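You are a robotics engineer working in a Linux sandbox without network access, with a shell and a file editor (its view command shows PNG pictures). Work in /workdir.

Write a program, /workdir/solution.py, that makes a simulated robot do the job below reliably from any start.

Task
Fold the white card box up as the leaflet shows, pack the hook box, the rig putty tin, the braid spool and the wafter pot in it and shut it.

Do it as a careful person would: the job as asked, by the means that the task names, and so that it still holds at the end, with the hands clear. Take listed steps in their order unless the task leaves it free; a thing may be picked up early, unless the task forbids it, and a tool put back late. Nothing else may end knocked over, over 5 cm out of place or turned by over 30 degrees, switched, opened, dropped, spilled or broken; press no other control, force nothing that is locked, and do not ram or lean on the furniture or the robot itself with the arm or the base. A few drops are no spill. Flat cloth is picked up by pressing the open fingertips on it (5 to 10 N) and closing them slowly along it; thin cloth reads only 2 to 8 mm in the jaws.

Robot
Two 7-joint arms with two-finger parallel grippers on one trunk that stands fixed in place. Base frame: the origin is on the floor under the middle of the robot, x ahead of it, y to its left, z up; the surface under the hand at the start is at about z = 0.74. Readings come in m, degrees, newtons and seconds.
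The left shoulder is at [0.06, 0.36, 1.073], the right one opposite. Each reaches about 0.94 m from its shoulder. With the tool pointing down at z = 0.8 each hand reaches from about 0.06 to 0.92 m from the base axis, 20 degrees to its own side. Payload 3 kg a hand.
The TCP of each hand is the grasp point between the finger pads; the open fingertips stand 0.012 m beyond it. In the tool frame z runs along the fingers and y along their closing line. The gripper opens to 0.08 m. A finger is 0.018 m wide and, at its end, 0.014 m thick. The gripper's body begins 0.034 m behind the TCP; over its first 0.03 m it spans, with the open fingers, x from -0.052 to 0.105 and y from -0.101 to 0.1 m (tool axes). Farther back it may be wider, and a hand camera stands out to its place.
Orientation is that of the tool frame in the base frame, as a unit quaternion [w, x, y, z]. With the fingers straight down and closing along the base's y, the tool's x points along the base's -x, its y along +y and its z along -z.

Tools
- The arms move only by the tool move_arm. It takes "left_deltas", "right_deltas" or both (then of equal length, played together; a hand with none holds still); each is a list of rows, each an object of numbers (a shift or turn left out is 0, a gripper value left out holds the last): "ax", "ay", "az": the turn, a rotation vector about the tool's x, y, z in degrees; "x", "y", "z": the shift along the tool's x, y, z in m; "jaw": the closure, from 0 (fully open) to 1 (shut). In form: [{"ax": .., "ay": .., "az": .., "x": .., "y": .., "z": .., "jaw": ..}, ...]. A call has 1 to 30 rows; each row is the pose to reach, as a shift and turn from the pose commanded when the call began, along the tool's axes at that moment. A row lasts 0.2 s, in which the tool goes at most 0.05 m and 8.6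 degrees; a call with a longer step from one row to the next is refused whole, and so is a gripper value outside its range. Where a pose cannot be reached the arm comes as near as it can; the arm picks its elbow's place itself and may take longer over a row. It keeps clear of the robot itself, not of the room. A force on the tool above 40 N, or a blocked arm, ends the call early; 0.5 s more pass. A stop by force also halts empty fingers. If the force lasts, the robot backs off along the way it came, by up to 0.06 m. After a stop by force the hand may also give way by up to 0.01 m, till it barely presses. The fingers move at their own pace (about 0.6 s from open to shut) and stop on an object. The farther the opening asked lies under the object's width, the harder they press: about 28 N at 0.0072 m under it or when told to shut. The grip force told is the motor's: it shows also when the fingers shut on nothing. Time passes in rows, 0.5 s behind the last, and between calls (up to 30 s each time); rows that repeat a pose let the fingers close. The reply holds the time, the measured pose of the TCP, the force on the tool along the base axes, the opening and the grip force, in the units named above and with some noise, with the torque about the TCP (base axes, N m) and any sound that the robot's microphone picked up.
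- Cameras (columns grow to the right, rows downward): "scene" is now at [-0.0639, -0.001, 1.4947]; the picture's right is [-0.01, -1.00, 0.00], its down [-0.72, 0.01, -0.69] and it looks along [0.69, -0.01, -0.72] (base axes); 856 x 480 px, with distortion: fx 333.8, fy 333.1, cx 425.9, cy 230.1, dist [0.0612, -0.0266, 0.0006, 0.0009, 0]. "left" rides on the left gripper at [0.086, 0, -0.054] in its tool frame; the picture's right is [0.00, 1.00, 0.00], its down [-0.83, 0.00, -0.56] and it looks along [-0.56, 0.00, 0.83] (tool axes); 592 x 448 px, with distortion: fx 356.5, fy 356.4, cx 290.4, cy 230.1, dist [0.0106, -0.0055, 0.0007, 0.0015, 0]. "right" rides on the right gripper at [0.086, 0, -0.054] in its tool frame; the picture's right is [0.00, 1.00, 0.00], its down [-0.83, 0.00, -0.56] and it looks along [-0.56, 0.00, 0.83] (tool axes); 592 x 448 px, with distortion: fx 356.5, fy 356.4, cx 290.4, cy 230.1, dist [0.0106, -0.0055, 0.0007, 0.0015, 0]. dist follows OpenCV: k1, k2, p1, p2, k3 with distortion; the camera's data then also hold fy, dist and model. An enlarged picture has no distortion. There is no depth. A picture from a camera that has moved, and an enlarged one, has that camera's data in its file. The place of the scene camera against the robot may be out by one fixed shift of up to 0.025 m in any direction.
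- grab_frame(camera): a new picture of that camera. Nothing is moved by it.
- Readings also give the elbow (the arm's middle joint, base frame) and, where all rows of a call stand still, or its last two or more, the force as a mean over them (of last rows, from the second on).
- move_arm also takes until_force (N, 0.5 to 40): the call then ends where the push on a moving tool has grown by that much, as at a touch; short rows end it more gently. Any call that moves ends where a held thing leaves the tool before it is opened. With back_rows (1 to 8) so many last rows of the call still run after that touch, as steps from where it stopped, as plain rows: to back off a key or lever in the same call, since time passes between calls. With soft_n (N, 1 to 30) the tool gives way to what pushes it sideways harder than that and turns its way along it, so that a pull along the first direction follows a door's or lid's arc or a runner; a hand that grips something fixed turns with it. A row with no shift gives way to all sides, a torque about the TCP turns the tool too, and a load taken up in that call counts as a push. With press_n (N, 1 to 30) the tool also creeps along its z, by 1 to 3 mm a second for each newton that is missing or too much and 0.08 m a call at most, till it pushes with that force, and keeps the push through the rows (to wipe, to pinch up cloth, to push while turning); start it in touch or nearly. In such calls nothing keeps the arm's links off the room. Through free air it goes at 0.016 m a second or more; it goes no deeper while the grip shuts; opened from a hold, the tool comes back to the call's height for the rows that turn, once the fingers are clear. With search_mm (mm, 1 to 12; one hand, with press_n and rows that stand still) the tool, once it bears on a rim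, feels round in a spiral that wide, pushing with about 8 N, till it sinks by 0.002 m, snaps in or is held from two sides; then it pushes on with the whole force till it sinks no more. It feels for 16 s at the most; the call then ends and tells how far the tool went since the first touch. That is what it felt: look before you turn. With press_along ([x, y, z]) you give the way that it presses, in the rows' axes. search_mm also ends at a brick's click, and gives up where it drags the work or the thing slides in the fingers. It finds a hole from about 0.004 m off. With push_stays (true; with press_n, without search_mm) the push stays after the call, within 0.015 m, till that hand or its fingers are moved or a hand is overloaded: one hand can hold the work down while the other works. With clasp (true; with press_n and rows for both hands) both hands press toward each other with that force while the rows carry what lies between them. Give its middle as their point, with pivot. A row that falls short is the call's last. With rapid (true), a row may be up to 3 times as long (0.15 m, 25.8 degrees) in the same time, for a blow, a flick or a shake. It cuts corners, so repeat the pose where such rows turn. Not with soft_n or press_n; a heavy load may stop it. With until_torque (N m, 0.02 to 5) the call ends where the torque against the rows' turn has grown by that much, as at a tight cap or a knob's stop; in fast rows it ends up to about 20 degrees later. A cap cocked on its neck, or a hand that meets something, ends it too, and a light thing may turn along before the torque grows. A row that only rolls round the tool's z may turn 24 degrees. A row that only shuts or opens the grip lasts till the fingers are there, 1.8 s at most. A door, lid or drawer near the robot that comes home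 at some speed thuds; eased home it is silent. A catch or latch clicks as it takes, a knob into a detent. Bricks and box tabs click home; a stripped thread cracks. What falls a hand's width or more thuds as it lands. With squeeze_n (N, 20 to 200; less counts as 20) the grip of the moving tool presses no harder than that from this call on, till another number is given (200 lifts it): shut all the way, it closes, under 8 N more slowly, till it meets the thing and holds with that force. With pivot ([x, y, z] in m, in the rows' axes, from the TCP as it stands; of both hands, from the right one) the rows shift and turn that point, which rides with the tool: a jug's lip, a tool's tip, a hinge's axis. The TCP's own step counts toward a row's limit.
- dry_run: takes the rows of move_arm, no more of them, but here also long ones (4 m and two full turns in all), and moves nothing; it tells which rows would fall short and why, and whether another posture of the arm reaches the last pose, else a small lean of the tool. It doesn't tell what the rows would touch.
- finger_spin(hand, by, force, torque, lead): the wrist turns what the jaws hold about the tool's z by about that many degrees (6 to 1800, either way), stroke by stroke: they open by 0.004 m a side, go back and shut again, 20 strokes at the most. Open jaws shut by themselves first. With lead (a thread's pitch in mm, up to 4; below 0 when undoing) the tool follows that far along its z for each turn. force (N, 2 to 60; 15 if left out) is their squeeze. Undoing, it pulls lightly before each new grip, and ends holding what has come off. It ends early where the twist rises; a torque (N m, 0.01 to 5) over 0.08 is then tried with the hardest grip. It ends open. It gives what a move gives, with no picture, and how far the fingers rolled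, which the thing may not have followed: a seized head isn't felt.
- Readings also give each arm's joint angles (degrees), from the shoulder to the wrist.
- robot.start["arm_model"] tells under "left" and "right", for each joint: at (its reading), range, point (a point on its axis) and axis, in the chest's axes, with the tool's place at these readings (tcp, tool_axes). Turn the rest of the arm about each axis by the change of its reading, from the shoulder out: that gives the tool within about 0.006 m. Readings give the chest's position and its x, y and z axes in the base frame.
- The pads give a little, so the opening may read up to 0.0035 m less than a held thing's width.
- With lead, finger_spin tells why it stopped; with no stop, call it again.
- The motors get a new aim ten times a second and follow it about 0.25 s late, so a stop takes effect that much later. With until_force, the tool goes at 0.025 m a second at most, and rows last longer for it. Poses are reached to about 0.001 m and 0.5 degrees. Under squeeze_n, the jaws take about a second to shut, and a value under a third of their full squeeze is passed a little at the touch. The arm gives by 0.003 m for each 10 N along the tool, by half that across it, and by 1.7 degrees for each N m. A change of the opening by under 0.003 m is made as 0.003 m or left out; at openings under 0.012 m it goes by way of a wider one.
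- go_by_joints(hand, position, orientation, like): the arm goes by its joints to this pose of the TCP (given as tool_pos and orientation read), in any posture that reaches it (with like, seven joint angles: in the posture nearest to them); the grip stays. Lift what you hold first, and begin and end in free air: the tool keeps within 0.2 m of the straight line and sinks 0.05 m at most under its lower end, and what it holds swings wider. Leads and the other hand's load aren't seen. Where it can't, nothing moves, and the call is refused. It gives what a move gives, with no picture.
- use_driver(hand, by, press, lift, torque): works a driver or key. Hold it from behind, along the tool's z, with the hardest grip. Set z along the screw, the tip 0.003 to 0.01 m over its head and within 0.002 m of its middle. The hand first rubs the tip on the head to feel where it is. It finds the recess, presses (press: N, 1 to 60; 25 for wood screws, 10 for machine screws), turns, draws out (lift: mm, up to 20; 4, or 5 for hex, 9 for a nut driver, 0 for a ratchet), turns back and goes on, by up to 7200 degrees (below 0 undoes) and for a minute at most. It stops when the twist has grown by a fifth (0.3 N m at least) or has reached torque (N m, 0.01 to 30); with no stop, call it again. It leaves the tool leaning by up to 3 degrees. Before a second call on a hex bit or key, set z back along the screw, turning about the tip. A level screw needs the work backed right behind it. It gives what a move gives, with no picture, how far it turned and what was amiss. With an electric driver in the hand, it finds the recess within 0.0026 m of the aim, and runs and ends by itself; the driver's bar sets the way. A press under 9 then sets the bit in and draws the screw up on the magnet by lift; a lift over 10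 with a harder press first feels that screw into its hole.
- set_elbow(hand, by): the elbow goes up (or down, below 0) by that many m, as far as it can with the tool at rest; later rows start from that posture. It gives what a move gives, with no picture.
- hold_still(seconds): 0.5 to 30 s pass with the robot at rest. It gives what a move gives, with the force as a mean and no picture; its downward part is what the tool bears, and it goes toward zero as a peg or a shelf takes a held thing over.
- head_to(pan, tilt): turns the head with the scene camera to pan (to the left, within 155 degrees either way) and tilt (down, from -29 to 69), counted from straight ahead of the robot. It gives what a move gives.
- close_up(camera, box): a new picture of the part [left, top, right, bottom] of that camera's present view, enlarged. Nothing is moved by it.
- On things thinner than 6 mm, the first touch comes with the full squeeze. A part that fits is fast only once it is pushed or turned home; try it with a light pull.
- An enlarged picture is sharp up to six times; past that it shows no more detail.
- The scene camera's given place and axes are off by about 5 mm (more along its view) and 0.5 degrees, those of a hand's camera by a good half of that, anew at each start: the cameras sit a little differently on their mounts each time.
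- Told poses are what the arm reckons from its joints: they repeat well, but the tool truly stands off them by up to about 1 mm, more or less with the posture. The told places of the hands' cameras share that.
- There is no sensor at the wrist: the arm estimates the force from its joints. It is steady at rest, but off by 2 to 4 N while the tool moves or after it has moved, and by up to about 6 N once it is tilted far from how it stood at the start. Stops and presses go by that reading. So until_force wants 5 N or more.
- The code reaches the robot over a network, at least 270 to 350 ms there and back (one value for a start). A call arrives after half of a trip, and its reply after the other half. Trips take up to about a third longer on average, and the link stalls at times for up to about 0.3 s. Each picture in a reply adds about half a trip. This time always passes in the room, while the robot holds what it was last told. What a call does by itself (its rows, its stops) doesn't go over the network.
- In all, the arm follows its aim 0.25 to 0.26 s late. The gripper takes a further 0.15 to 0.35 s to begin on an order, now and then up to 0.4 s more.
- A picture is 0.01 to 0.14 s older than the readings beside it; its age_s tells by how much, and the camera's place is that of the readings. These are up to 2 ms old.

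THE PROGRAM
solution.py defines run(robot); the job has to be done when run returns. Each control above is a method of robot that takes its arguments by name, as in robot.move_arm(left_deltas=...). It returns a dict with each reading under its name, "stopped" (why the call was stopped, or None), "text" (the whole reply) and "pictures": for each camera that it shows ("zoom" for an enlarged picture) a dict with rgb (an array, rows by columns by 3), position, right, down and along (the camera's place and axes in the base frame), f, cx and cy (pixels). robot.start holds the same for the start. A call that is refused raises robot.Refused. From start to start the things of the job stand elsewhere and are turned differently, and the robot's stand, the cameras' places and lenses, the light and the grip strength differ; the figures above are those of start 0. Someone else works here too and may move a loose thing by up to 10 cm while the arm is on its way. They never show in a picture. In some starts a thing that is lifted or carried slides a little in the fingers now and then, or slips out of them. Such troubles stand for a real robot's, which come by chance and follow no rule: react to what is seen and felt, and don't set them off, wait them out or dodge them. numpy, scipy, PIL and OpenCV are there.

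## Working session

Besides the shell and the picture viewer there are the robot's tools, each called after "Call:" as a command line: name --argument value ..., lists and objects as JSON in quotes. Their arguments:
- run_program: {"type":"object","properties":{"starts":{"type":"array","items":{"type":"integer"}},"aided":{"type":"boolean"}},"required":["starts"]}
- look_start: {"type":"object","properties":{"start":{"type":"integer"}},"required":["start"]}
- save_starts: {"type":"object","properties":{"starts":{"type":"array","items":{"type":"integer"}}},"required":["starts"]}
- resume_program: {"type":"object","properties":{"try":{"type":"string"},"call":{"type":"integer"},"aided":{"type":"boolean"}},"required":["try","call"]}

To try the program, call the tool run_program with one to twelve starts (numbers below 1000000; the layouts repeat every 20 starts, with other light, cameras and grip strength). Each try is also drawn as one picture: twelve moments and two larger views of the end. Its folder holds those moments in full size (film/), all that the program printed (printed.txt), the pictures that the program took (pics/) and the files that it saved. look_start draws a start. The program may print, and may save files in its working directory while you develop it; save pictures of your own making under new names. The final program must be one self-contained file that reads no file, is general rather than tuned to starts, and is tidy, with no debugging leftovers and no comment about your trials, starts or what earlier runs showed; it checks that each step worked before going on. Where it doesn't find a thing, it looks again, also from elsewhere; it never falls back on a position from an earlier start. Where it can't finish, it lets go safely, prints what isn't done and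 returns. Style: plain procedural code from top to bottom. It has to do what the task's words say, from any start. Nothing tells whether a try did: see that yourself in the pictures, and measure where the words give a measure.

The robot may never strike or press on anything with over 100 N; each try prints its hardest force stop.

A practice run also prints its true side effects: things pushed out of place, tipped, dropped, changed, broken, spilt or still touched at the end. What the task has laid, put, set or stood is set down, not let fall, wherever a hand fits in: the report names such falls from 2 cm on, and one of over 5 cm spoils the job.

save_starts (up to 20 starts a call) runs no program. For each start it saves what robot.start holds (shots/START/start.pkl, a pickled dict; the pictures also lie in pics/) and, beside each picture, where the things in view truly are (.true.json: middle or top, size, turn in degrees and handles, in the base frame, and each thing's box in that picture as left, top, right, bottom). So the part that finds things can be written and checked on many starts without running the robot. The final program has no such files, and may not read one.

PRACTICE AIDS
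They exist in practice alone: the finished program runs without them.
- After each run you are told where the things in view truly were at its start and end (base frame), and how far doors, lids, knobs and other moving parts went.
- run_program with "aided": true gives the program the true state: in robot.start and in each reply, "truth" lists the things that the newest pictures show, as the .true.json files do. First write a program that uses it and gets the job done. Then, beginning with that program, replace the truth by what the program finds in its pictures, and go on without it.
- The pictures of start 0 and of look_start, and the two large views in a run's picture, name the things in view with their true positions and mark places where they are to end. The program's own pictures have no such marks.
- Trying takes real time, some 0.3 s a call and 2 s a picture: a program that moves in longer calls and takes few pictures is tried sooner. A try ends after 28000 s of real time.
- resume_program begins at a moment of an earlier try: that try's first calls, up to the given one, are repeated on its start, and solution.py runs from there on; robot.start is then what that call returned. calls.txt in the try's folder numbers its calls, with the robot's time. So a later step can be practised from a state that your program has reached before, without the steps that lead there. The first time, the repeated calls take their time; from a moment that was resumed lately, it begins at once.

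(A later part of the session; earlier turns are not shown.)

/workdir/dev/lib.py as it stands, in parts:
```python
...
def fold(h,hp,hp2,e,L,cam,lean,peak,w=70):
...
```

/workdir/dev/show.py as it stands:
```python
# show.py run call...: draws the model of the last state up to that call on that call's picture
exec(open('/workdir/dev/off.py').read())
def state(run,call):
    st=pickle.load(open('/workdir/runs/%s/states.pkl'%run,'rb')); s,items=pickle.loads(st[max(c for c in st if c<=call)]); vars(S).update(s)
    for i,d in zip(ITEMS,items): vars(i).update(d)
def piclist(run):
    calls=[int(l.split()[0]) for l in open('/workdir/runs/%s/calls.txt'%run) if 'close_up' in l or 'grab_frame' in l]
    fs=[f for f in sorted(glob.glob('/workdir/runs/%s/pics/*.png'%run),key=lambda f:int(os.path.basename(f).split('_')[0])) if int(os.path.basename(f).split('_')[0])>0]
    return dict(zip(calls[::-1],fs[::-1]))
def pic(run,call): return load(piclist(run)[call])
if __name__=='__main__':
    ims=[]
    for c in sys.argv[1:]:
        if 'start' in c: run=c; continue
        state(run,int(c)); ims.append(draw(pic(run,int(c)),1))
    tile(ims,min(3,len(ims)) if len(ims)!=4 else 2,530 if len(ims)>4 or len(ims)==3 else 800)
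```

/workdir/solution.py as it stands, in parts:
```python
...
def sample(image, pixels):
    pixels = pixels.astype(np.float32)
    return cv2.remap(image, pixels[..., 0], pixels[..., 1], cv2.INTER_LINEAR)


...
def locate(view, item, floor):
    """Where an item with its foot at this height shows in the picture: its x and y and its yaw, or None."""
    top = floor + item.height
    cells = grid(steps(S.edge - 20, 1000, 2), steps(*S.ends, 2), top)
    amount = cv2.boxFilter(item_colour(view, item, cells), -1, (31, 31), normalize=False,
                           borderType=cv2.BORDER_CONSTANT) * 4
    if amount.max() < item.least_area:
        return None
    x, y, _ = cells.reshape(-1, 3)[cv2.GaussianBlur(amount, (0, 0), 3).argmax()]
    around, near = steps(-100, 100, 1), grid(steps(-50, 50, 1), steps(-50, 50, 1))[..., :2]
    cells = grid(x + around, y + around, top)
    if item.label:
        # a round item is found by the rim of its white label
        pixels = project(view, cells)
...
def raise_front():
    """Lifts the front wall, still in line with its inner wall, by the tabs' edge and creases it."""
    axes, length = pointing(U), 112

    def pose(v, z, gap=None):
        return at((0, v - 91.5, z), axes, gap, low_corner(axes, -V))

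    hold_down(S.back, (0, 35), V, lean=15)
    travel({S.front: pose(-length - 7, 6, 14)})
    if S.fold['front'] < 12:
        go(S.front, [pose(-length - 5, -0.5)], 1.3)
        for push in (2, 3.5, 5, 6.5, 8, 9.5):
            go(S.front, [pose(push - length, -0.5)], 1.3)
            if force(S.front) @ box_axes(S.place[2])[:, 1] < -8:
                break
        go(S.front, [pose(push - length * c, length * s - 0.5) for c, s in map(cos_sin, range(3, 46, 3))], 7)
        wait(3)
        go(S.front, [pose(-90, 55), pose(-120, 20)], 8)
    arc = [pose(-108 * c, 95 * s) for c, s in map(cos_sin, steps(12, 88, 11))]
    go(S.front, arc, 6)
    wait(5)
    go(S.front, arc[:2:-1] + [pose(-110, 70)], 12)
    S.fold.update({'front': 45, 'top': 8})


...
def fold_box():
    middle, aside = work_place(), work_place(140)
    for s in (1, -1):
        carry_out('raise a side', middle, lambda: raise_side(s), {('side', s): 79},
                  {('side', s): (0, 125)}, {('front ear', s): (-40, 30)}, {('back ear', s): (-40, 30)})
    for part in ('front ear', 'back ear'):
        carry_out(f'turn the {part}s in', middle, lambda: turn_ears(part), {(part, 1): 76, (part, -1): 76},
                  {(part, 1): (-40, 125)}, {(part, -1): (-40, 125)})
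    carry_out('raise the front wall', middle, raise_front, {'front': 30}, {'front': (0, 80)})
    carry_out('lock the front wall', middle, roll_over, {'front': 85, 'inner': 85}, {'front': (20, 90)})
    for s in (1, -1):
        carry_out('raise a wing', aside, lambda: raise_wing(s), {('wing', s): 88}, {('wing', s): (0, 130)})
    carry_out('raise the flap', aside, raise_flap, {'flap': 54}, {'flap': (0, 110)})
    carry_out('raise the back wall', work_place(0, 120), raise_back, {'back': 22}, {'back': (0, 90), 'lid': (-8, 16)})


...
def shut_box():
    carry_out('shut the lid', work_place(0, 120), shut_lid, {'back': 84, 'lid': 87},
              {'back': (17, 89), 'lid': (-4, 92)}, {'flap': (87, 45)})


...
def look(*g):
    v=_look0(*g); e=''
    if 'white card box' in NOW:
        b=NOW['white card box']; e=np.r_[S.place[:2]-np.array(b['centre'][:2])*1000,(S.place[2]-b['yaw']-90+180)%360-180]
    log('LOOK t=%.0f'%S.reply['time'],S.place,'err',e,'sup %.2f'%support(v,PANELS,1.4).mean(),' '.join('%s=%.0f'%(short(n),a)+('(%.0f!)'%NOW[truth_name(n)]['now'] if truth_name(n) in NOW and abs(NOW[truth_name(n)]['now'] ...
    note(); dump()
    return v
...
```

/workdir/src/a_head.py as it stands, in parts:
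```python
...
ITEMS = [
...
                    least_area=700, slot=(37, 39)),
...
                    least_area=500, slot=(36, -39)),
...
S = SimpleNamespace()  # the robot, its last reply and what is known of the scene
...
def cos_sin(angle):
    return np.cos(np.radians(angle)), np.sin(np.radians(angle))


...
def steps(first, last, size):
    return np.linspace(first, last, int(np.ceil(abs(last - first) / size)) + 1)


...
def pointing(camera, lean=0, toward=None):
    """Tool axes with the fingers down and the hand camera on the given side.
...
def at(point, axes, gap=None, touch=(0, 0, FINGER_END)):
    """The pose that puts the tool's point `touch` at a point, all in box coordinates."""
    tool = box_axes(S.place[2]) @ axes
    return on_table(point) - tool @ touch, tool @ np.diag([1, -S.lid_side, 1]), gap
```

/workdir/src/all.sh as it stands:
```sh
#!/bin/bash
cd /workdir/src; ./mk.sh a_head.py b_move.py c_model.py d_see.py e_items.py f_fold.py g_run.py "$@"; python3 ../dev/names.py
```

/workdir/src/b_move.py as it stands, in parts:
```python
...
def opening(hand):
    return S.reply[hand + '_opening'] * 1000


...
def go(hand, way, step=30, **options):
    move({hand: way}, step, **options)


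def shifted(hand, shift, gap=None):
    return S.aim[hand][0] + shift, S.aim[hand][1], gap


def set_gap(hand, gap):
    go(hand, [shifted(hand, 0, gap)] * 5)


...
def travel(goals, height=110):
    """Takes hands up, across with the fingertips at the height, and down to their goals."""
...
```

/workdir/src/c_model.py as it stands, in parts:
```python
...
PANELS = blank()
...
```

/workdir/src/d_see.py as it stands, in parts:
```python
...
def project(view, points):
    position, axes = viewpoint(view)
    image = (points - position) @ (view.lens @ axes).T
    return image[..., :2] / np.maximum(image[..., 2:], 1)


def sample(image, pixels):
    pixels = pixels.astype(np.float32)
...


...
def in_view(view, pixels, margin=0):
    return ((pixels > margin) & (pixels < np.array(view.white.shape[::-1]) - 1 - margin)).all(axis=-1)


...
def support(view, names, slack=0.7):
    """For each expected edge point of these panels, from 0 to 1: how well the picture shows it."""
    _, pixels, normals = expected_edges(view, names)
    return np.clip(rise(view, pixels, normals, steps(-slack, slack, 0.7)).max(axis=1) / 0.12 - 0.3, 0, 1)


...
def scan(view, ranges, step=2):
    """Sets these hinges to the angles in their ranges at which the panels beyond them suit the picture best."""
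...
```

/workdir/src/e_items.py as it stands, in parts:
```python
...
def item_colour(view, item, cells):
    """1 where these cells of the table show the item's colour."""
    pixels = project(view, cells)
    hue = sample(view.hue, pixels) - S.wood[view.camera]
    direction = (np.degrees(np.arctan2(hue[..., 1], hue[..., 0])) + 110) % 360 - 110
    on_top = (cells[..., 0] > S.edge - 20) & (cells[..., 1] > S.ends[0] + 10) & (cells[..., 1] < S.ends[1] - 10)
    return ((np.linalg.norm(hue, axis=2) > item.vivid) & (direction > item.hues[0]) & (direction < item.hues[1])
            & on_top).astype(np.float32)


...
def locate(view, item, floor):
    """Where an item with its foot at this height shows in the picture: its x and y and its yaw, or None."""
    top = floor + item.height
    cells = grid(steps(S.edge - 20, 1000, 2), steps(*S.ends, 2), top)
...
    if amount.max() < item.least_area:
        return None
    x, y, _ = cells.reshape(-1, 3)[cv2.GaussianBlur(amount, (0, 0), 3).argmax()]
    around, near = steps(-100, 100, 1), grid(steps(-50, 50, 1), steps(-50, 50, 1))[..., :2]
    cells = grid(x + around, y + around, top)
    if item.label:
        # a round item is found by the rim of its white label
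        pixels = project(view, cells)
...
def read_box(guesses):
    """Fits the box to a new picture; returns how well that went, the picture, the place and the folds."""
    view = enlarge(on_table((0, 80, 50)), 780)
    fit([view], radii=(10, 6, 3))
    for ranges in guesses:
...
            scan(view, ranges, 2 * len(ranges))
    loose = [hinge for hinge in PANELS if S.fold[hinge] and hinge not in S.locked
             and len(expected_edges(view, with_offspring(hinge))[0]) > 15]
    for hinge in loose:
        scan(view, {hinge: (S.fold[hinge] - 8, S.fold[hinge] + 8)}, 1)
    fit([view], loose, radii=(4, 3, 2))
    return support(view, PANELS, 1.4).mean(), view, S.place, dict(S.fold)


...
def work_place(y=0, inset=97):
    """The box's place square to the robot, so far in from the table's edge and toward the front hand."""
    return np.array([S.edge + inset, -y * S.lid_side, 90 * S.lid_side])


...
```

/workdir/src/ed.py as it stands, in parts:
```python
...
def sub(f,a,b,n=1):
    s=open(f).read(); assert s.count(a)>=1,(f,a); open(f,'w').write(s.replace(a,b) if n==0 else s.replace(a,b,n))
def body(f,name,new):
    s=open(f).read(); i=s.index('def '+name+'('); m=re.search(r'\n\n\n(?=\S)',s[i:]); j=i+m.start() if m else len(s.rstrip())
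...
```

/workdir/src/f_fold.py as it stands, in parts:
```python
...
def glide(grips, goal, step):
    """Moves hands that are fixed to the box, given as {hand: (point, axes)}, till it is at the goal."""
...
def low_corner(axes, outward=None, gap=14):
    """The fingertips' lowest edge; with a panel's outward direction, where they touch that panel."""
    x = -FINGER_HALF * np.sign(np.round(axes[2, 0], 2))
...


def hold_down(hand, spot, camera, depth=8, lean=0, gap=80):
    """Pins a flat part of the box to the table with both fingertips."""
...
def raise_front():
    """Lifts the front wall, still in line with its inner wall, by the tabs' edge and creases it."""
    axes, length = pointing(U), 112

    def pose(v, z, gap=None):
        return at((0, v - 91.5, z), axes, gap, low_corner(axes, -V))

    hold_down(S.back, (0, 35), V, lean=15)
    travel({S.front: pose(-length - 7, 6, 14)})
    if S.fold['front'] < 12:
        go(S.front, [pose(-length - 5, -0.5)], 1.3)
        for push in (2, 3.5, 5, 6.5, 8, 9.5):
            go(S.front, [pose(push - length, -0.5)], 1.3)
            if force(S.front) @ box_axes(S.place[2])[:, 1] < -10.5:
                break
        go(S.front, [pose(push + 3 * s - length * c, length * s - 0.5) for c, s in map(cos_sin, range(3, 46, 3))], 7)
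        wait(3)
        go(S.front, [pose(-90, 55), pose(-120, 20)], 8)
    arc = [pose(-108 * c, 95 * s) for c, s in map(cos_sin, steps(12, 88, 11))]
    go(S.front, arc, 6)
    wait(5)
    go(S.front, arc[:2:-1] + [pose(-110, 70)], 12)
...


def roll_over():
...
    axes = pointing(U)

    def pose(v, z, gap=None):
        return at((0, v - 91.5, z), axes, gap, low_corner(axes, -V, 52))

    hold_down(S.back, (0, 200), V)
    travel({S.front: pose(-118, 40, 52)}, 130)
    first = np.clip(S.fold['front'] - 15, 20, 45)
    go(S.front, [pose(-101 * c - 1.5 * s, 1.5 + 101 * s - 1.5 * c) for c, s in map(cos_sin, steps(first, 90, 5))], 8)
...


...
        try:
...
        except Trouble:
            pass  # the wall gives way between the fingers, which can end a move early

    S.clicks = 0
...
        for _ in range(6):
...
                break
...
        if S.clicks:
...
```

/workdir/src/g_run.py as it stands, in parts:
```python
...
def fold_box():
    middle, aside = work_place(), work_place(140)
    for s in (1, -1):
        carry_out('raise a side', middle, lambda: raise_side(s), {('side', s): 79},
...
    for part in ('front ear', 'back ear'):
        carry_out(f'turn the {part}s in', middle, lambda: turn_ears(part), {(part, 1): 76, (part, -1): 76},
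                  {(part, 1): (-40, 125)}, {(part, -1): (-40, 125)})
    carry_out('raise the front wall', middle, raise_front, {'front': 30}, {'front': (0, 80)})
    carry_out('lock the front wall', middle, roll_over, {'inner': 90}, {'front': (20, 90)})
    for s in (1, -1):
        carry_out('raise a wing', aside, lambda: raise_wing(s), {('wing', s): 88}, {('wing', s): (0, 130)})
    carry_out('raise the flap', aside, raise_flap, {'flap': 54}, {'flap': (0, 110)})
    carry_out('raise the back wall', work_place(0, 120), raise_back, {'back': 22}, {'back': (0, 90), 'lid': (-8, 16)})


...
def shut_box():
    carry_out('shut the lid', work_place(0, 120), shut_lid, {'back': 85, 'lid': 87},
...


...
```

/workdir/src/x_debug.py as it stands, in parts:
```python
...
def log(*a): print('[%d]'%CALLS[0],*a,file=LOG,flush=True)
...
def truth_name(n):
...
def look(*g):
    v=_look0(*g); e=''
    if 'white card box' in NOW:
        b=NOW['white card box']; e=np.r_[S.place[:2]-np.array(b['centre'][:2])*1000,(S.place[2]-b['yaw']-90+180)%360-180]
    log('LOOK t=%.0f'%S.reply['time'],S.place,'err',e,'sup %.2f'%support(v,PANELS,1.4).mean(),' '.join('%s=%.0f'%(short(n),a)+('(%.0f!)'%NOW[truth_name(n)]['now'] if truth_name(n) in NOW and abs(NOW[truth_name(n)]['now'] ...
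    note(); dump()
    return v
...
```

```bash
cd /workdir/src; python3 - <<'E'
from ed import *
f='f_fold.py'
body(f,'roll_over','''
def roll_over():
    """Rolls the inner wall over the front ears and ends with the jaws astride both walls."""
    axes = pointing(U)

    def pose(v, z, gap=None):
        return at((0, v - 91.5, z), axes, gap, low_corner(axes, -V, 52))

    hold_down(S.back, (0, 200), V)
    travel({S.front: pose(-118, 40, 52)}, 130)
    first = np.clip(S.fold['front'] - 15, 20, 45)
    go(S.front, [pose(-101 * c - 1.5 * s, 1.5 + 101 * s - 1.5 * c) for c, s in map(cos_sin, steps(first, 90, 5))], 8)
    go(S.front, [pose(np.interp(angle, (25, 65), (1.8, -3)) + 48 * s - 1.5 * c, 54.5 + 48 * c + 1.5 * s)
                 for angle in range(5, 91, 5) for c, s in [cos_sin(angle)]], 3)
    go(S.front, [pose(17.2 + 27.8 * c + 1.5 * s + angle / 30, 54.5 - 27.8 * s + 1.5 * c)
                 for angle in range(5, 71, 5) for c, s in [cos_sin(angle)]], 1.2)
    go(S.front, [at((0, v, z), axes, gap) for v, z, gap in np.linspace((-93.5, 28, 48), (-79.5, 17, 29), 6)], 2)
    go(S.back, [shifted(S.back, 30 * Z)])
    click_tabs()


def click_tabs():
    """Squeezes the two front walls together and presses the tabs into their slots with the palm."""
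    def astride(z, gap):
        try:
            go(S.front, [at((0, -86, z), pointing(U), gap)] * 4, 3)
        except Trouble:
            pass  # the wall gives way between the fingers, which can end a move early

    S.clicks = 0
    for snug, low in ((8.5, 2), (8, 0.5), (9, -1), (7.5, -1), (8.5, -3), (7, -3), (9.5, -4)):
        for _ in range(6):
            astride(17, 0)
            closed = opening(S.front)
            astride(17, max(closed + 5, 16))
            if closed < 10:
                break
        # the jaws only just close on the walls, so that these can slide down between them
        for z, gap in ((17, snug), (low, snug), (low + 1, 16), (17, 16)):
            astride(z, gap)
        if S.clicks:
            S.locked = {'front': 89.5, 'top': 85, 'inner': 94.5}
            S.locked.update({(part, s): 89.5 for part in ('side', 'front ear') for s in (1, -1)})
            S.fold.update(S.locked)
            break
    set_gap(S.front, 30)
    go(S.front, [shifted(S.front, 60 * Z)])
''')
sub(f,"[:, 1] < -8:","[:, 1] < -10.5:")
sub(f,"[pose(push - length * c, length * s - 0.5) for c, s in map(cos_sin, range(3, 46, 3))]","[pose(push + 3 * s - length * c, length * s - 0.5) for c, s in map(cos_sin, range(3, 46, 3))]")
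sub(f,"S.fold.update({'front': 45, 'top': 8})","S.fold.update({'front': 45, 'top': 3})")
f='g_run.py'
sub(f,"{('side', s): (0, 125)}, {('front ear', s): (-40, 30)}, {('back ear', s): (-40, 30)})","{('side', s): (0, 126), ('front ear', s): (-36, 6), ('back ear', s): (-36, 6)})")
sub(f,"{'front': 85, 'inner': 85}, {'front': (20, 90)})","{'inner': 90}, {'front': (20, 90)})")
sub(f,'''{'back': 84, 'lid': 87},
              {'back': (17, 89), 'lid': (-4, 92)}, {'flap': (87, 45)})''','''{'back': 85, 'lid': 87},
              {'back': (17, 89), 'lid': (-4, 92)})''')
f='e_items.py'
sub(f,'''        scan(view, ranges, 2 * len(ranges))
''','''        if not S.locked.keys() & ranges:
            scan(view, ranges, 2 * len(ranges))
''')
sub(f,'''    return ((np.linalg.norm(hue, axis=2) > item.vivid) & (direction > item.hues[0]) & (direction < item.hues[1])
            & in_view(view, pixels) & on_top).astype(np.float32)''','''    return ((np.linalg.norm(hue, axis=2) > item.vivid) & (direction > item.hues[0]) & (direction < item.hues[1])
            & on_top).astype(np.float32)''')
sub(f,'''    amount = cv2.boxFilter(item_colour(view, item, cells), -1, (31, 31), normalize=False,
                           borderType=cv2.BORDER_CONSTANT) * 4''','''    amount = cv2.boxFilter(item_colour(view, item, cells) * in_view(view, project(view, cells)), -1, (31, 31),
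                           normalize=False, borderType=cv2.BORDER_CONSTANT) * 4''')
sub('d_see.py',"pixels[..., 1], cv2.INTER_LINEAR)","pixels[..., 1], cv2.INTER_LINEAR, borderMode=cv2.BORDER_REPLICATE)")
f='x_debug.py'
sub(f,"abs(NOW[truth_name(n)]['now']-a)>3 else","abs(NOW[truth_name(n)]['now']-a)>(7 if n in('top','inner') else 3.5) else")
sub(f,"""if a or truth_name(n) in NOW and abs(NOW[truth_name(n)]['now'])>3))""","""if n not in S.locked and (a or truth_name(n) in NOW and abs(NOW[truth_name(n)]['now'])>3)))""")
E
cat > /tmp/t.py <<'E'
exec(open('/workdir/dev/show.py').read().split("if __name__")[0])
for run,c,k in (('070_start0',296,0),('070_start0',315,1),('070_start0',351,3),('070_start4',393,2)):
    state(run,c); v=pic(run,c); print(locate(v,ITEMS[k],65)); p=S.place.copy(); o=[]
    for d in ((0,0,0),(15,0,0),(0,15,0),(0,-15,0),(-30,30,0),(0,50,0),(50,0,0)):
        S.place=p+d; s=support(v,PANELS,7); o.append('%.2f/%d'%(s.mean(),len(s)))
    print(o)
state('070_start4',98); v=pic('070_start4',98); S.fold['side',-1]=87; t=time.time()
scan(v,{('side', -1): (0, 126), ('front ear', -1): (-36, 6), ('back ear', -1): (-36, 6)},6); print(S.fold['side',-1],S.fold['front ear',-1],time.time()-t)
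E
python3 /tmp/t.py
python3 res.py 070_start4 38 <<'E'
def main():
    grips = {S.front: (np.array([0, -150, -2]), pointing(-V)), S.back: (np.array([0, 240, -2]), pointing(V))}
    for g in np.linspace(S.place,work_place(),9)[1:]:
        glide(grips,g,10); log(S.reply['right_joint angles'])
E
```

```text
(array([452.54, -51.49]), 90)
['0.80/117', '0.32/99', '0.19/114', '0.22/114', '0.17/160', '0.28/121', '0.20/94']
(array([452.54,  39.45]), 92)
['0.57/85', '0.20/81', '0.46/89', '0.52/78', '0.34/94', '0.33/102', '0.37/72']
(array([525.34, -38.52]), 0)
['0.64/111', '0.17/124', '0.35/109', '0.47/117', '0.27/91', '0.32/104', '0.16/126']
(array([527.33, -40.51]), 0)
['0.55/78', '0.20/76', '0.51/73', '0.48/83', '0.26/62', '0.38/60', '0.23/77']
84.0 -18.0 2.923892021179199
state of call 38
```

Call:
resume_program --try "070_start4" --call 38 --aided true

```text
start 4: the program ran to its end; ended at 87 s after 9 calls; force stops 0; side effects: dp box front is still touched; dp box roll is still touched; dp box lid is still touched; picture: runs/072_start4/film.png
truly, at the start (base frame, m): white card box middle [0.563, -0.162, 0.741], turned 1.0 degrees; hook box middle [0.651, -0.429, 0.749], turned -10.0 degrees; white card box inside top [0.563, -0.16, 0.743], turned 1.0 degrees; rig putty tin middle [0.507, -0.491, 0.749], turned -117.0 degrees; braid spool middle [0.824, 0.278, 0.749], turned -41.0 degrees; wafter pot middle [0.517, 0.285, 0.753], turned -91.0 degrees; white card box wall top middle [0.566, -0.31, 0.741], turned to -0.0 degrees (shut 90.0, open 0.0); white card box front wall middle [0.566, -0.28, 0.741], turned to -0.0 degrees (shut 90.0, open 0.0); white card box inner wall middle [0.567, -0.339, 0.741], turned to -0.0 degrees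 (shut 90.0, open 0.0); white card box left front ear middle [0.443, -0.282, 0.741], turned to -0.0 degrees (shut 90.0, open 0.0); white card box right front ear middle [0.689, -0.277, 0.741], turned to -0.0 degrees (shut 90.0, open 0.0); white card box lid middle [0.559, 0.07, 0.741], turned to 0.0 degrees (shut 90.0, open 0.0); white card box lid flap middle [0.557, 0.178, 0.741], turned to 0.0 degrees (shut 90.0, open 0.0); white card box left side middle [0.44, -0.164, 0.741], turned to 0.0 degrees (shut 90.0, open 0.0); white card box left lid wing middle [0.446, 0.071, 0.741], turned to 0.0 degrees (shut 90.0, open 0.0); white card box right lid wing middle [0.672, 0.075, 0.741], turned to 0.0 degrees (shut 90.0, open 0.0)
truly, at the end (base frame, m): white card box middle [0.487, -0.013, 0.742], turned -1.0 degrees; hook box middle [0.651, -0.429, 0.749], turned -10.0 degrees; white card box inside top [0.487, -0.011, 0.743], turned -1.0 degrees; rig putty tin middle [0.507, -0.491, 0.749], turned -117.0 degrees; braid spool middle [0.824, 0.278, 0.749], turned -41.0 degrees; wafter pot middle [0.51, 0.461, 0.753], turned -91.0 degrees; white card box wall top middle [0.485, -0.161, 0.741], turned to 0.1 degrees (shut 90.0, open 0.0); white card box front wall middle [0.485, -0.131, 0.741], turned to -0.0 degrees (shut 90.0, open 0.0); white card box lid middle [0.49, 0.218, 0.741], turned to 0.0 degrees (shut 90.0, open 0.0); white card box inner wall middle [0.484, -0.19, 0.742], turned to 0.0 degrees (shut 90.0, open 0.0); white card box lid flap middle [0.491, 0.327, 0.741], turned to 0.0 degrees (shut 90.0, open 0.0); white card box left lid wing middle [0.377, 0.223, 0.742], turned to 0.1 degrees (shut 90.0, open 0.0); white card box left front ear middle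 [0.362, -0.129, 0.742], turned to 0.0 degrees (shut 90.0, open 0.0); white card box back wall middle [0.488, 0.105, 0.741], turned to -0.0 degrees (shut 90.0, open 0.0); white card box right lid wing middle [0.602, 0.22, 0.742], turned to 0.1 degrees (shut 90.0, open 0.0); white card box right front ear middle [0.608, -0.132, 0.742], turned to 0.0 degrees (shut 90.0, open 0.0)
truly, parts that move: white card box wall top turns from 90 (shut) to 0 (open) degrees: -0 at the start, -0 to 0.1 on the way, 0.1 at the end; white card box front wall turns from 90 (shut) to 0 (open) degrees: -0 at the start, -0 to -0 on the way, -0 at the end; white card box inner wall turns from 90 (shut) to 0 (open) degrees: -0 at the start, -0 to -0 on the way, 0 at the end; white card box left front ear turns from 90 (shut) to 0 (open) degrees: -0 at the start, -0 to -0 on the way, 0 at the end; white card box right front ear turns from 90 (shut) to 0 (open) degrees: -0 at the start, -0 to -0 on the way, 0 at the end; white card box lid turns from 90 (shut) to 0 (open) degrees: 0 at the start, 0 to 0 on the way, 0 at the end; white card box lid flap turns from 90 (shut) to 0 (open) degrees: 0 at the start, 0 to 0 on the way, 0 at the end; white card box left side turns from 90 (shut) to 0 (open) degrees: 0 at the start, 0 to 0 on the way, 0 at the end
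```

```bash
cd /workdir/runs; cat $(ls -d */ | tail -1)log.txt | cut -c1-170
```

```text
[40]   glide<main F [  -2. -153.    3.] F[-3. -7. 12.] o30 L [ -1. 238.   3.] F[-2. -2. 10.] o30 box[-4 -3 0] 
[40] [-53.1, 51.5, 54.1, 128.1, -72.3, 42.0, -36.8]
[41]   glide<main F [  -2. -152.    3.] F[-3. -6. 11.] o30 L [ -1. 238.   3.] F[-2. -2. 10.] o30 box[-5 -5 0] 
[41] [-51.9, 51.5, 54.8, 129.7, -73.6, 42.0, -33.3]
[42]   glide<main F [  -2. -152.    3.] F[-3. -7. 14.] o30 L [ -1. 238.   3.] F[-1. -2. 10.] o30 box[-7 -6 0] 
[42] [-50.1, 50.9, 54.9, 131.1, -74.2, 41.5, -30.0]
[43]   glide<main F [  -2. -152.    3.] F[-5. -8. 15.] o30 L [ -1. 238.   3.] F[-3. -2. 11.] o30 box[-10 -8 -1] 
[43] [-48.0, 50.4, 55.0, 132.3, -74.7, 41.2, -26.3]
[44]   glide<main F [  -2. -152.    3.] F[-3. -6. 13.] o30 L [ -1. 238.   3.] F[-1. -3. 11.] o30 box[-12 -8 -0] 
[44] [-46.4, 50.7, 55.8, 133.1, -75.8, 41.6, -22.8]
[45]   glide<main F [  -2. -152.    3.] F[-4. -9. 14.] o30 L [ -1. 238.   3.] F[-1. -4. 13.] o30 box[-14 -11 -0] 
[45] [-44.2, 50.5, 55.9, 134.0, -76.2, 41.5, -19.5]
[46]   glide<main F [  -2. -153.    3.] F[-4. -9. 14.] o30 L [ -1. 238.   3.] F[-3. -3. 13.] o30 box[-15 -12 -1] 
[46] [-41.7, 50.3, 56.1, 134.5, -76.6, 41.4, -15.9]
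[47]   glide<main F [  -2. -152.    3.] F[-4. -8. 13.] o30 L [ -1. 238.   3.] F[-0. -3. 12.] o30 box[-18 -13 -1] 
[47] [-39.8, 51.2, 56.9, 134.8, -77.6, 42.2, -12.5]
[47] END cpu 0
```

```bash
cd /workdir/src; wc -l *.py; cat all.sh; cat a_head.py b_move.py c_model.py
```

```text
   89 a_head.py
  110 b_move.py
   78 c_model.py
  163 d_see.py
  406 e_items.py
    6 ed.py
  339 f_fold.py
   76 g_run.py
   11 res.py
   29 x_collect.py
   89 x_debug.py
 1396 total
#!/bin/bash
cd /workdir/src; ./mk.sh a_head.py b_move.py c_model.py d_see.py e_items.py f_fold.py g_run.py "$@"; python3 ../dev/names.py
"""Folds the card mailer box, packs the four tackle items into it and shuts it.

Lengths are in mm and angles in degrees.  Table coordinates are the robot's base
axes with z = 0 on the table top.  Box coordinates have their origin under the
middle of the box's base, u toward the robot, v toward the lid and z up.
"""
from itertools import product
from types import SimpleNamespace

import cv2
import numpy as np
from scipy.optimize import least_squares
from scipy.spatial.transform import Rotation

TABLE = np.array([0, 0, 740.0])
U, V, Z = np.eye(3)
SIDE = {'left': 1, 'right': -1}
HOME_JOINTS = [-92.2, 41.8, 88.7, 144.1, -57.5, 52.2, -50.1]
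FINGER_END = 12      # how far the fingertips stand beyond the TCP
FINGER_HALF = 8.6    # half the width of a fingertip
FINGER_THICK = 13.3

# An item's colour is given as seen from the table's: a range of directions in the
# plane of (log red/green, log blue/green), and how far off it lies at least.
ITEMS = [
    SimpleNamespace(name='hook box', width=50, length=70, height=18, label=0, hues=(-85, 25), vivid=0.18,
                    least_area=700, slot=(37, 39)),
    SimpleNamespace(name='rig putty tin', width=40, length=60, height=18, label=0, hues=(153, 227), vivid=0.33,
                    least_area=500, slot=(36, -39)),
    SimpleNamespace(name='braid spool', width=54, length=54, height=18, label=19, hues=(83, 150), vivid=0.5,
                    least_area=300, slot=(-35, -38)),
    SimpleNamespace(name='wafter pot', width=52, length=52, height=26, label=23, hues=(12, 77), vivid=0.3,
                    least_area=80, slot=(-36, 38)),
]

S = SimpleNamespace()  # the robot, its last reply and what is known of the scene


class Trouble(Exception):
    """A move or a check did not go as planned."""


# ---------------------------------------------------------------- geometry

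def cos_sin(angle):
    return np.cos(np.radians(angle)), np.sin(np.radians(angle))


def unit(vector):
    return np.asarray(vector, float) / np.linalg.norm(vector)


def turned(axis, angle):
    return Rotation.from_rotvec(unit(axis) * angle, degrees=True).as_matrix()


def steps(first, last, size):
    return np.linspace(first, last, int(np.ceil(abs(last - first) / size)) + 1)


def box_axes(heading):
    """The axes u, v, z as columns, for a box whose lid points along the heading."""
    c, s = cos_sin(heading)
    return np.array([[-s * S.lid_side, c, 0], [c * S.lid_side, s, 0], [0, 0, 1]])


def on_table(point):
    return np.append(S.place[:2], 0) + box_axes(S.place[2]) @ point


def in_box(point):
    return box_axes(S.place[2]).T @ (point - np.append(S.place[:2], 0))


def pointing(camera, lean=0, toward=None):
    """Tool axes with the fingers down and the hand camera on the given side.

    The wrist leans toward the camera's side, or toward another given one."""
    x = unit(camera)
    upright = np.stack([x, np.cross(x, Z), -Z], axis=1)
    return turned(np.cross(Z, x if toward is None else toward), lean) @ upright


def at(point, axes, gap=None, touch=(0, 0, FINGER_END)):
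    """The pose that puts the tool's point `touch` at a point, all in box coordinates."""
    tool = box_axes(S.place[2]) @ axes
    return on_table(point) - tool @ touch, tool @ np.diag([1, -S.lid_side, 1]), gap


# ---------------------------------------------------------------- moving the arms
# A pose is (position, tool axes, gap between the jaws or None to keep it).

def measured(hand):
    w, x, y, z = S.reply[hand + '_orientation']
    position = np.array(S.reply[hand + '_tool_pos']) * 1000 - TABLE
    return position, Rotation.from_quat([x, y, z, w]).as_matrix(), None


def opening(hand):
    return S.reply[hand + '_opening'] * 1000


def force(hand):
    return np.array(S.reply[hand + '_wrist_force'])


def wait(seconds):
    S.reply = S.robot.hold_still(seconds=seconds)


def subdivide(start, way, step, turn=8):
    path = []
    for end in way:
        shift = end[0] - start[0]
        spin = Rotation.from_matrix(start[1].T @ end[1]).as_rotvec()
        count = max(1, int(np.ceil(max(np.linalg.norm(shift) / step,
                                       np.degrees(np.linalg.norm(spin)) / turn) - 1e-6)))
        for part in np.arange(1, count + 1) / count:
            axes = start[1] @ Rotation.from_rotvec(spin * part).as_matrix()
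            path.append((start[0] + shift * part, axes, end[2]))
        start = end
    return path


def as_rows(hand, path):
    origin, axes, _ = S.aim[hand]
    rows = []
    for position, tool, gap in path:
        shift = axes.T @ (position - origin) / 1000
        spin = Rotation.from_matrix(axes.T @ tool).as_rotvec(degrees=True)
        row = dict(zip(('x', 'y', 'z', 'ax', 'ay', 'az'), map(float, (*shift, *spin))))
        if gap is not None:
            row['jaw'] = float(np.clip(1 - gap / 80, 0, 1))
        rows.append(row)
    return rows


def move(ways, step=30, **options):
    """Takes each given hand through its list of poses, by at most `step` a row."""
    paths = {hand: subdivide(S.aim[hand], way, step) for hand, way in ways.items()}
    length = max(map(len, paths.values()))
    for first in range(0, length, 30):
        parts = {hand: (path + path[-1:] * (length - len(path)))[first:first + 30]
                 for hand, path in paths.items()}
        S.reply = S.robot.move_arm(
            **{hand + '_deltas': as_rows(hand, part) for hand, part in parts.items()}, **options)
        S.clicks += S.reply['text'].count('click')
        S.aim.update({hand: part[-1] for hand, part in parts.items()})
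        short = any(np.linalg.norm(measured(hand)[0] - S.aim[hand][0]) > 20 for hand in parts)
        if S.reply['stopped'] or short:
            S.aim = {hand: measured(hand) for hand in SIDE}
            raise Trouble(S.reply['stopped'] or 'a hand fell short of its aim')


def go(hand, way, step=30, **options):
    move({hand: way}, step, **options)


def shifted(hand, shift, gap=None):
    return S.aim[hand][0] + shift, S.aim[hand][1], gap


def set_gap(hand, gap):
    go(hand, [shifted(hand, 0, gap)] * 5)


def wrist_turn(hand, axes):
    """The camera's bearing, counted so that it never passes the wrist's stop."""
    bearing = np.degrees(np.arctan2(axes[1, 0], axes[0, 0]))
    return SIDE[hand] * ((SIDE[hand] * bearing + 115) % 360 - 115)


def travel(goals, height=110):
    """Takes hands up, across with the fingertips at the height, and down to their goals."""
    up, across = {}, {}
    for hand, (position, axes, gap) in goals.items():
        start, start_axes, _ = S.aim[hand]
        first, last = (np.append(p[:2], max(p[2], height + FINGER_END)) for p in (start, position))
        a, b = wrist_turn(hand, start_axes), wrist_turn(hand, axes)
        halfway = ((first + last) / 2, pointing((*cos_sin((a + b) / 2), 0)), gap)
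        up[hand] = [(first, start_axes, None)] * 2
        across[hand] = [halfway] * bool(abs(a - b) > 100) + [(last, axes, gap)]
    move({hand: up[hand] + across[hand] for hand in goals}, 40)
    if any(goal[0][2] < S.aim[hand][0][2] for hand, goal in goals.items()):
        move({hand: [goal] for hand, goal in goals.items()}, 10)


def park(*hands):
    """Takes hands out of the scene camera's view of the box, into the home posture."""
    homes = {hand: (np.array([500, 360 * SIDE[hand], S.overhead + FINGER_END]), pointing(V * SIDE[hand]), 80)
             for hand in hands or SIDE}
    travel(homes, S.overhead)
    for hand, (position, axes, _) in homes.items():
        if np.abs(np.subtract(S.reply[hand + '_joint angles'], HOME_JOINTS)).max() > 6:
            x, y, z, w = Rotation.from_matrix(axes).as_quat().tolist()
            S.reply = S.robot.go_by_joints(hand=hand, position=((position + TABLE) / 1000).tolist(),
                                           orientation=[w, x, y, z], like=HOME_JOINTS)


# ---------------------------------------------------------------- the box's shape
# Paired panels are named (part, 1) on the robot's side and (part, -1) on the far side.

def both_halves(half):
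    return half + [(-u, v) for u, v in reversed(half)]


def blank():
    """Each panel's parent, hinge point, outward direction and outline in the flat blank."""
    panels = {
        'base': (None, (0, 0), V, both_halves([(96.5, -91.5), (96.5, 91.5)])),
        'front': ('base', (0, -91.5), -V, both_halves([(97.7, -91.5), (97.7, -144.5)])),
        'top': ('front', (0, -144.5), -V, both_halves([(97.7, -144.5), (97.7, -151.4)])),
        'inner': ('top', (0, -151.4), -V, both_halves([(93.5, -151.4), (91, -203.5)])),
        'back': ('base', (0, 91.5), V, both_halves([(97.2, 91.5), (97.2, 144.6)])),
        'lid': ('back', (0, 144.6), V, both_halves([(92.8, 144.6), (92.8, 317.5)])),
        'flap': ('lid', (0, 317.5), V, both_halves([(88, 317.5), (76.5, 362.5)])),
    }
    for s in (1, -1):
        ear = [(99.5, 88.2), (147.8, 88.2), (147.8, 128), (137.8, 148.3), (99.5, 148.3)]
        pairs = {
            'side': ('base', (96.5 * s, 0), U * s, [(96.5, -88.2), (149.5, -88.2), (149.5, 88.2), (96.5, 88.2)]),
            'front ear': (('side', s), (0, -88.2), -V, [(u, -v) for u, v in ear]),
            'back ear': (('side', s), (0, 88.2), V, ear),
            'wing': ('lid', (91.9 * s, 0), U * s, [(91.9, 150), (103, 152), (111, 158), (120, 168), (129, 182),
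                                                   (138, 200), (138, 294), (91.9, 311)]),
            'tab': ('inner', (0, -203.5), -V, [(35, -203.5), (68, -203.5), (66, -206.5), (37, -206.5)]),
            'slot': ('base', (0, 0), V, [(34, -87.8), (71.2, -87.8), (71.2, -82.7), (34, -82.7)]),
        }
        for part, (parent, hinge, outward, outline) in pairs.items():
            panels[part, s] = (parent, hinge, outward, [(u * s, v) for u, v in outline])
    return panels


def solid(name, panels):
    """A panel as bounding planes (normal, offset, white or not) and as points along its rims."""
    outline = np.array([(u, v, 0) for u, v in panels[name][3]])
    slot = name[0] == 'slot'
    low, high = (3, 3.05) if slot else (0, 3)
    creases = [(np.append(hinge, 0), outward) for other, (parent, hinge, outward, _) in panels.items()
               if name in (other, parent) and other[0] != 'tab']
    planes, rims = [(*Z, high, not slot), (*-Z, -low, not slot)], []
    for a, b in zip(outline, np.roll(outline, -1, axis=0)):
        along, length = unit(b - a), np.linalg.norm(b - a)
        normal = np.cross(along, Z) * np.sign(np.cross(along, Z) @ (a - outline.mean(axis=0)))
        creased = any(abs((a - p) @ n) + abs((b - p) @ n) < 2 for p, n in creases)
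        planes.append((*normal, normal @ a, creased))
        for distance in np.arange(2 + length % 4 / 2, length - 1, 4):
            rims += [(*(a + along * distance + Z * z), *along) for z in (low, high)]
    return np.array(planes, float), np.array(rims)


PANELS = blank()
SOLIDS = {name: solid(name, PANELS) for name in PANELS}


def with_offspring(name):
    return [name] + [panel for child in PANELS if PANELS[child][0] == name for panel in with_offspring(child)]


def frames():
    """For each panel the turn and shift that take it from the flat blank to where it is now."""
    result = {None: (box_axes(S.place[2]), np.append(S.place[:2], 0))}
    for name, (parent, hinge, outward, _) in PANELS.items():
        axes, origin = result[parent]
        pivot, turn = np.append(hinge, 1.5), turned(np.cross(outward, Z), S.fold[name])
        result[name] = (axes @ turn, origin + axes @ (pivot - turn @ pivot))
    return result


def rim_points(names):
    """Points and directions along the rims of these panels, in table coordinates."""
    placed = frames()
    points = [SOLIDS[name][1][:, :3] @ placed[name][0].T + placed[name][1] for name in names]
    directions = [SOLIDS[name][1][:, 3:] @ placed[name][0].T for name in names]
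    return np.vstack(points), np.vstack(directions)
```

```bash
cd /workdir/src; cat d_see.py
```

```text
# ---------------------------------------------------------------- pictures

def as_view(camera, picture):
    """A picture without distortion, with its camera's data and a measure of whiteness."""
    lens = np.array([[picture['f'], 0, picture['cx'] - 0.5],
                     [0, picture.get('fy', picture['f']), picture['cy'] - 0.5], [0, 0, 1]])
    rgb = np.asarray(picture['rgb'], np.float32)
    if 'dist' in picture:
        grid = cv2.initUndistortRectifyMap(lens, np.array(picture['dist']), None, lens, rgb.shape[1::-1], cv2.CV_32F)
        rgb = cv2.remap(rgb, *grid, cv2.INTER_LINEAR, borderMode=cv2.BORDER_REPLICATE)
    log = np.log(cv2.GaussianBlur(rgb, (0, 0), 0.7) + 10)
    return SimpleNamespace(
        camera=camera, lens=lens, position=np.array(picture['position']) * 1000 - TABLE,
        axes=np.array([picture['right'], picture['down'], picture['along']]),
        white=log[..., 2] - 0.5 * log[..., 0], hue=log[..., [0, 2]] - log[..., [1]], light=log[..., 1])


def grab(camera):
    return as_view(camera, S.robot.grab_frame(camera=camera)['pictures'][camera])


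def enlarge(middle, width):
    """An enlarged picture from the scene camera, so wide around a point."""
    x, y = project(S.scene, middle)
    half = width / 2 * S.scene.lens[0, 0] / ((middle - S.scene.position) @ S.scene.axes[2])
    rows, columns = S.scene.white.shape
    box = np.clip([x - half, y - half * 0.56, x + half, y + half * 0.56], 0, [columns, rows] * 2)
    return as_view('scene', S.robot.close_up(camera='scene', box=[int(n) for n in box])['pictures']['zoom'])


def viewpoint(view):
    """The camera's place and axes, corrected by how it really sits on its mount."""
    mount = S.mount[view.camera]
    return (view.position + view.axes.T @ mount[:3],
            Rotation.from_rotvec(mount[3:], degrees=True).as_matrix() @ view.axes)


def project(view, points):
    position, axes = viewpoint(view)
    image = (points - position) @ (view.lens @ axes).T
    return image[..., :2] / np.maximum(image[..., 2:], 1)


def sample(image, pixels):
    pixels = pixels.astype(np.float32)
    return cv2.remap(image, pixels[..., 0], pixels[..., 1], cv2.INTER_LINEAR, borderMode=cv2.BORDER_REPLICATE)


def grid(xs, ys, z=0):
    return np.stack(np.broadcast_arrays(xs[:, None], ys[None, :], z), axis=-1).astype(float)


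def in_view(view, pixels, margin=0):
    return ((pixels > margin) & (pixels < np.array(view.white.shape[::-1]) - 1 - margin)).all(axis=-1)


# ---------------------------------------------------------------- seeing the box

def shows_white(view, pixels):
    """Whether the box, as it is thought to be, shows a white face at these pixels."""
    position, axes = viewpoint(view)
    rays = np.c_[pixels.reshape(-1, 2), np.ones(pixels.size // 2)] @ np.linalg.inv(view.lens @ axes).T
    depth, white, placed = np.full(len(rays), np.inf), np.zeros(len(rays)), frames()
    for name, (planes, _) in SOLIDS.items():
        turn, origin = placed[name]
        normals = planes[:, :3] @ turn.T
        slope = normals @ rays.T + 1e-12
        reach = (planes[:, 3] - normals @ (position - origin))[:, None] / slope
        entries = np.where(slope < 0, reach, -np.inf)
        entry = entries.max(axis=0)
        hit = (entry > 0) & (entry < np.minimum(depth, np.where(slope > 0, reach, np.inf).min(axis=0)))
        depth[hit], white[hit] = entry[hit], planes[entries[:, hit].argmax(axis=0), 4]
    return white.reshape(pixels.shape[:-1])


def expected_edges(view, names):
    """The rim points that should show as edges: their numbers, pixels and normals toward the white."""
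    points, directions = rim_points(names)
    pixels = project(view, points)
    along = project(view, points + directions) - pixels
    across = along[:, ::-1] * [1, -1] / (np.linalg.norm(along, axis=1, keepdims=True) + 1e-9)
    ahead, behind = shows_white(view, np.stack([pixels + 0.4 * across, pixels - 0.4 * across]))
    chosen = np.flatnonzero((ahead != behind) & in_view(view, pixels, 4))
    return chosen, pixels[chosen], (across * (ahead - behind)[:, None])[chosen]


def rise(view, pixels, normals, offsets):
    """How much whiter the picture gets across each edge point, at offsets along its normal."""
    if not len(pixels):
        return np.zeros((0, len(offsets)))
    places = pixels[:, None] + normals[:, None] * offsets[None, :, None]
    return sample(view.white, places + normals[:, None]) - sample(view.white, places - normals[:, None])


def support(view, names, slack=0.7):
    """For each expected edge point of these panels, from 0 to 1: how well the picture shows it."""
    _, pixels, normals = expected_edges(view, names)
    return np.clip(rise(view, pixels, normals, steps(-slack, slack, 0.7)).max(axis=1) / 0.12 - 0.3, 0, 1)


def match_edges(view, radius):
    """Pairs the expected edge points with the edges of the picture within the radius."""
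    chosen, pixels, normals = expected_edges(view, PANELS)
    offsets = steps(-radius, radius, 0.25)
    strength = rise(view, pixels, normals, offsets)
    best = (strength * (1 - 0.3 * (offsets / radius) ** 2)).argmax(axis=1)
    good = (strength.max(axis=1) > 0.07) & (best > 0) & (best < len(offsets) - 1)
    return chosen[good], (pixels + normals * offsets[best][:, None])[good], normals[good]


def fit(views, hinges=(), cameras=(), radii=(6, 3, 2)):
    """Adjusts the box's place, these hinges and these cameras' mounts to the pictures' edges."""
    def apply(values):
        S.place, angles, mounts = np.split(values, [3, 3 + len(hinges)])
        S.fold.update(zip(hinges, angles))
        S.mount.update(zip(cameras, mounts.reshape(-1, 6)))

    def errors(values):
        apply(values)
        points, _ = rim_points(PANELS)
        gaps = [((project(view, points[chosen]) - pixels) * normals).sum(axis=1)
                for view, (chosen, pixels, normals) in zip(views, matches)]
        return np.concatenate(gaps + [(values - likely) / spread])

    spread = [100] * 3 + [20] * len(hinges)
    for camera in cameras:
        spread += [30 if camera == 'scene' else 5] * 3 + [0.7] * 3
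    for radius in radii:
        start = np.concatenate([S.place, [S.fold[h] for h in hinges], *[S.mount[c] for c in cameras]])
        likely = np.append(start[:3 + len(hinges)], np.zeros(6 * len(cameras)))
        matches = [match_edges(view, radius) for view in views]
        apply(least_squares(errors, start, loss='cauchy', f_scale=radius / 4, max_nfev=12, x_scale='jac').x)


def search(view, turns):
    """Moves the box to where, on the whole table, its outline suits the picture best."""
    def outline(image, limit):
        return np.clip(image - cv2.GaussianBlur(image, (0, 0), 4), -limit, limit)

    cells, around = grid(steps(200, 1010, 3), steps(-750, 750, 3)), steps(-420, 420, 3)
    pixels = project(view, cells)
    seen = cv2.erode(in_view(view, pixels).astype(np.float32), np.ones((17, 17)))
    picture = outline(sample(view.white, pixels), 0.15) * seen
    model = outline(shows_white(view, project(view, grid(around + S.place[0], around + S.place[1]))), 1)
    best = (-np.inf, None)
    for turn in turns:
        spin = cv2.getRotationMatrix2D((len(around) // 2,) * 2, turn, 1)
        score = cv2.filter2D(picture, -1, cv2.warpAffine(model, spin, model.shape), borderType=cv2.BORDER_CONSTANT)
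        if score.max() > best[0]:
            best = (score.max(), [*cells.reshape(-1, 3)[score.argmax(), :2], S.place[2] + turn])
    S.place = np.array(best[1])


def scan(view, ranges, step=2):
    """Sets these hinges to the angles in their ranges at which the panels beyond them suit the picture best."""
    def score(angles):
        S.fold.update(zip(ranges, angles))
        return (support(view, names, step / 3) - 0.35).sum()

    names = with_offspring(next(iter(ranges)))
    S.fold.update(zip(ranges, max(product(*(steps(*span, step) for span in ranges.values())), key=score)))
```

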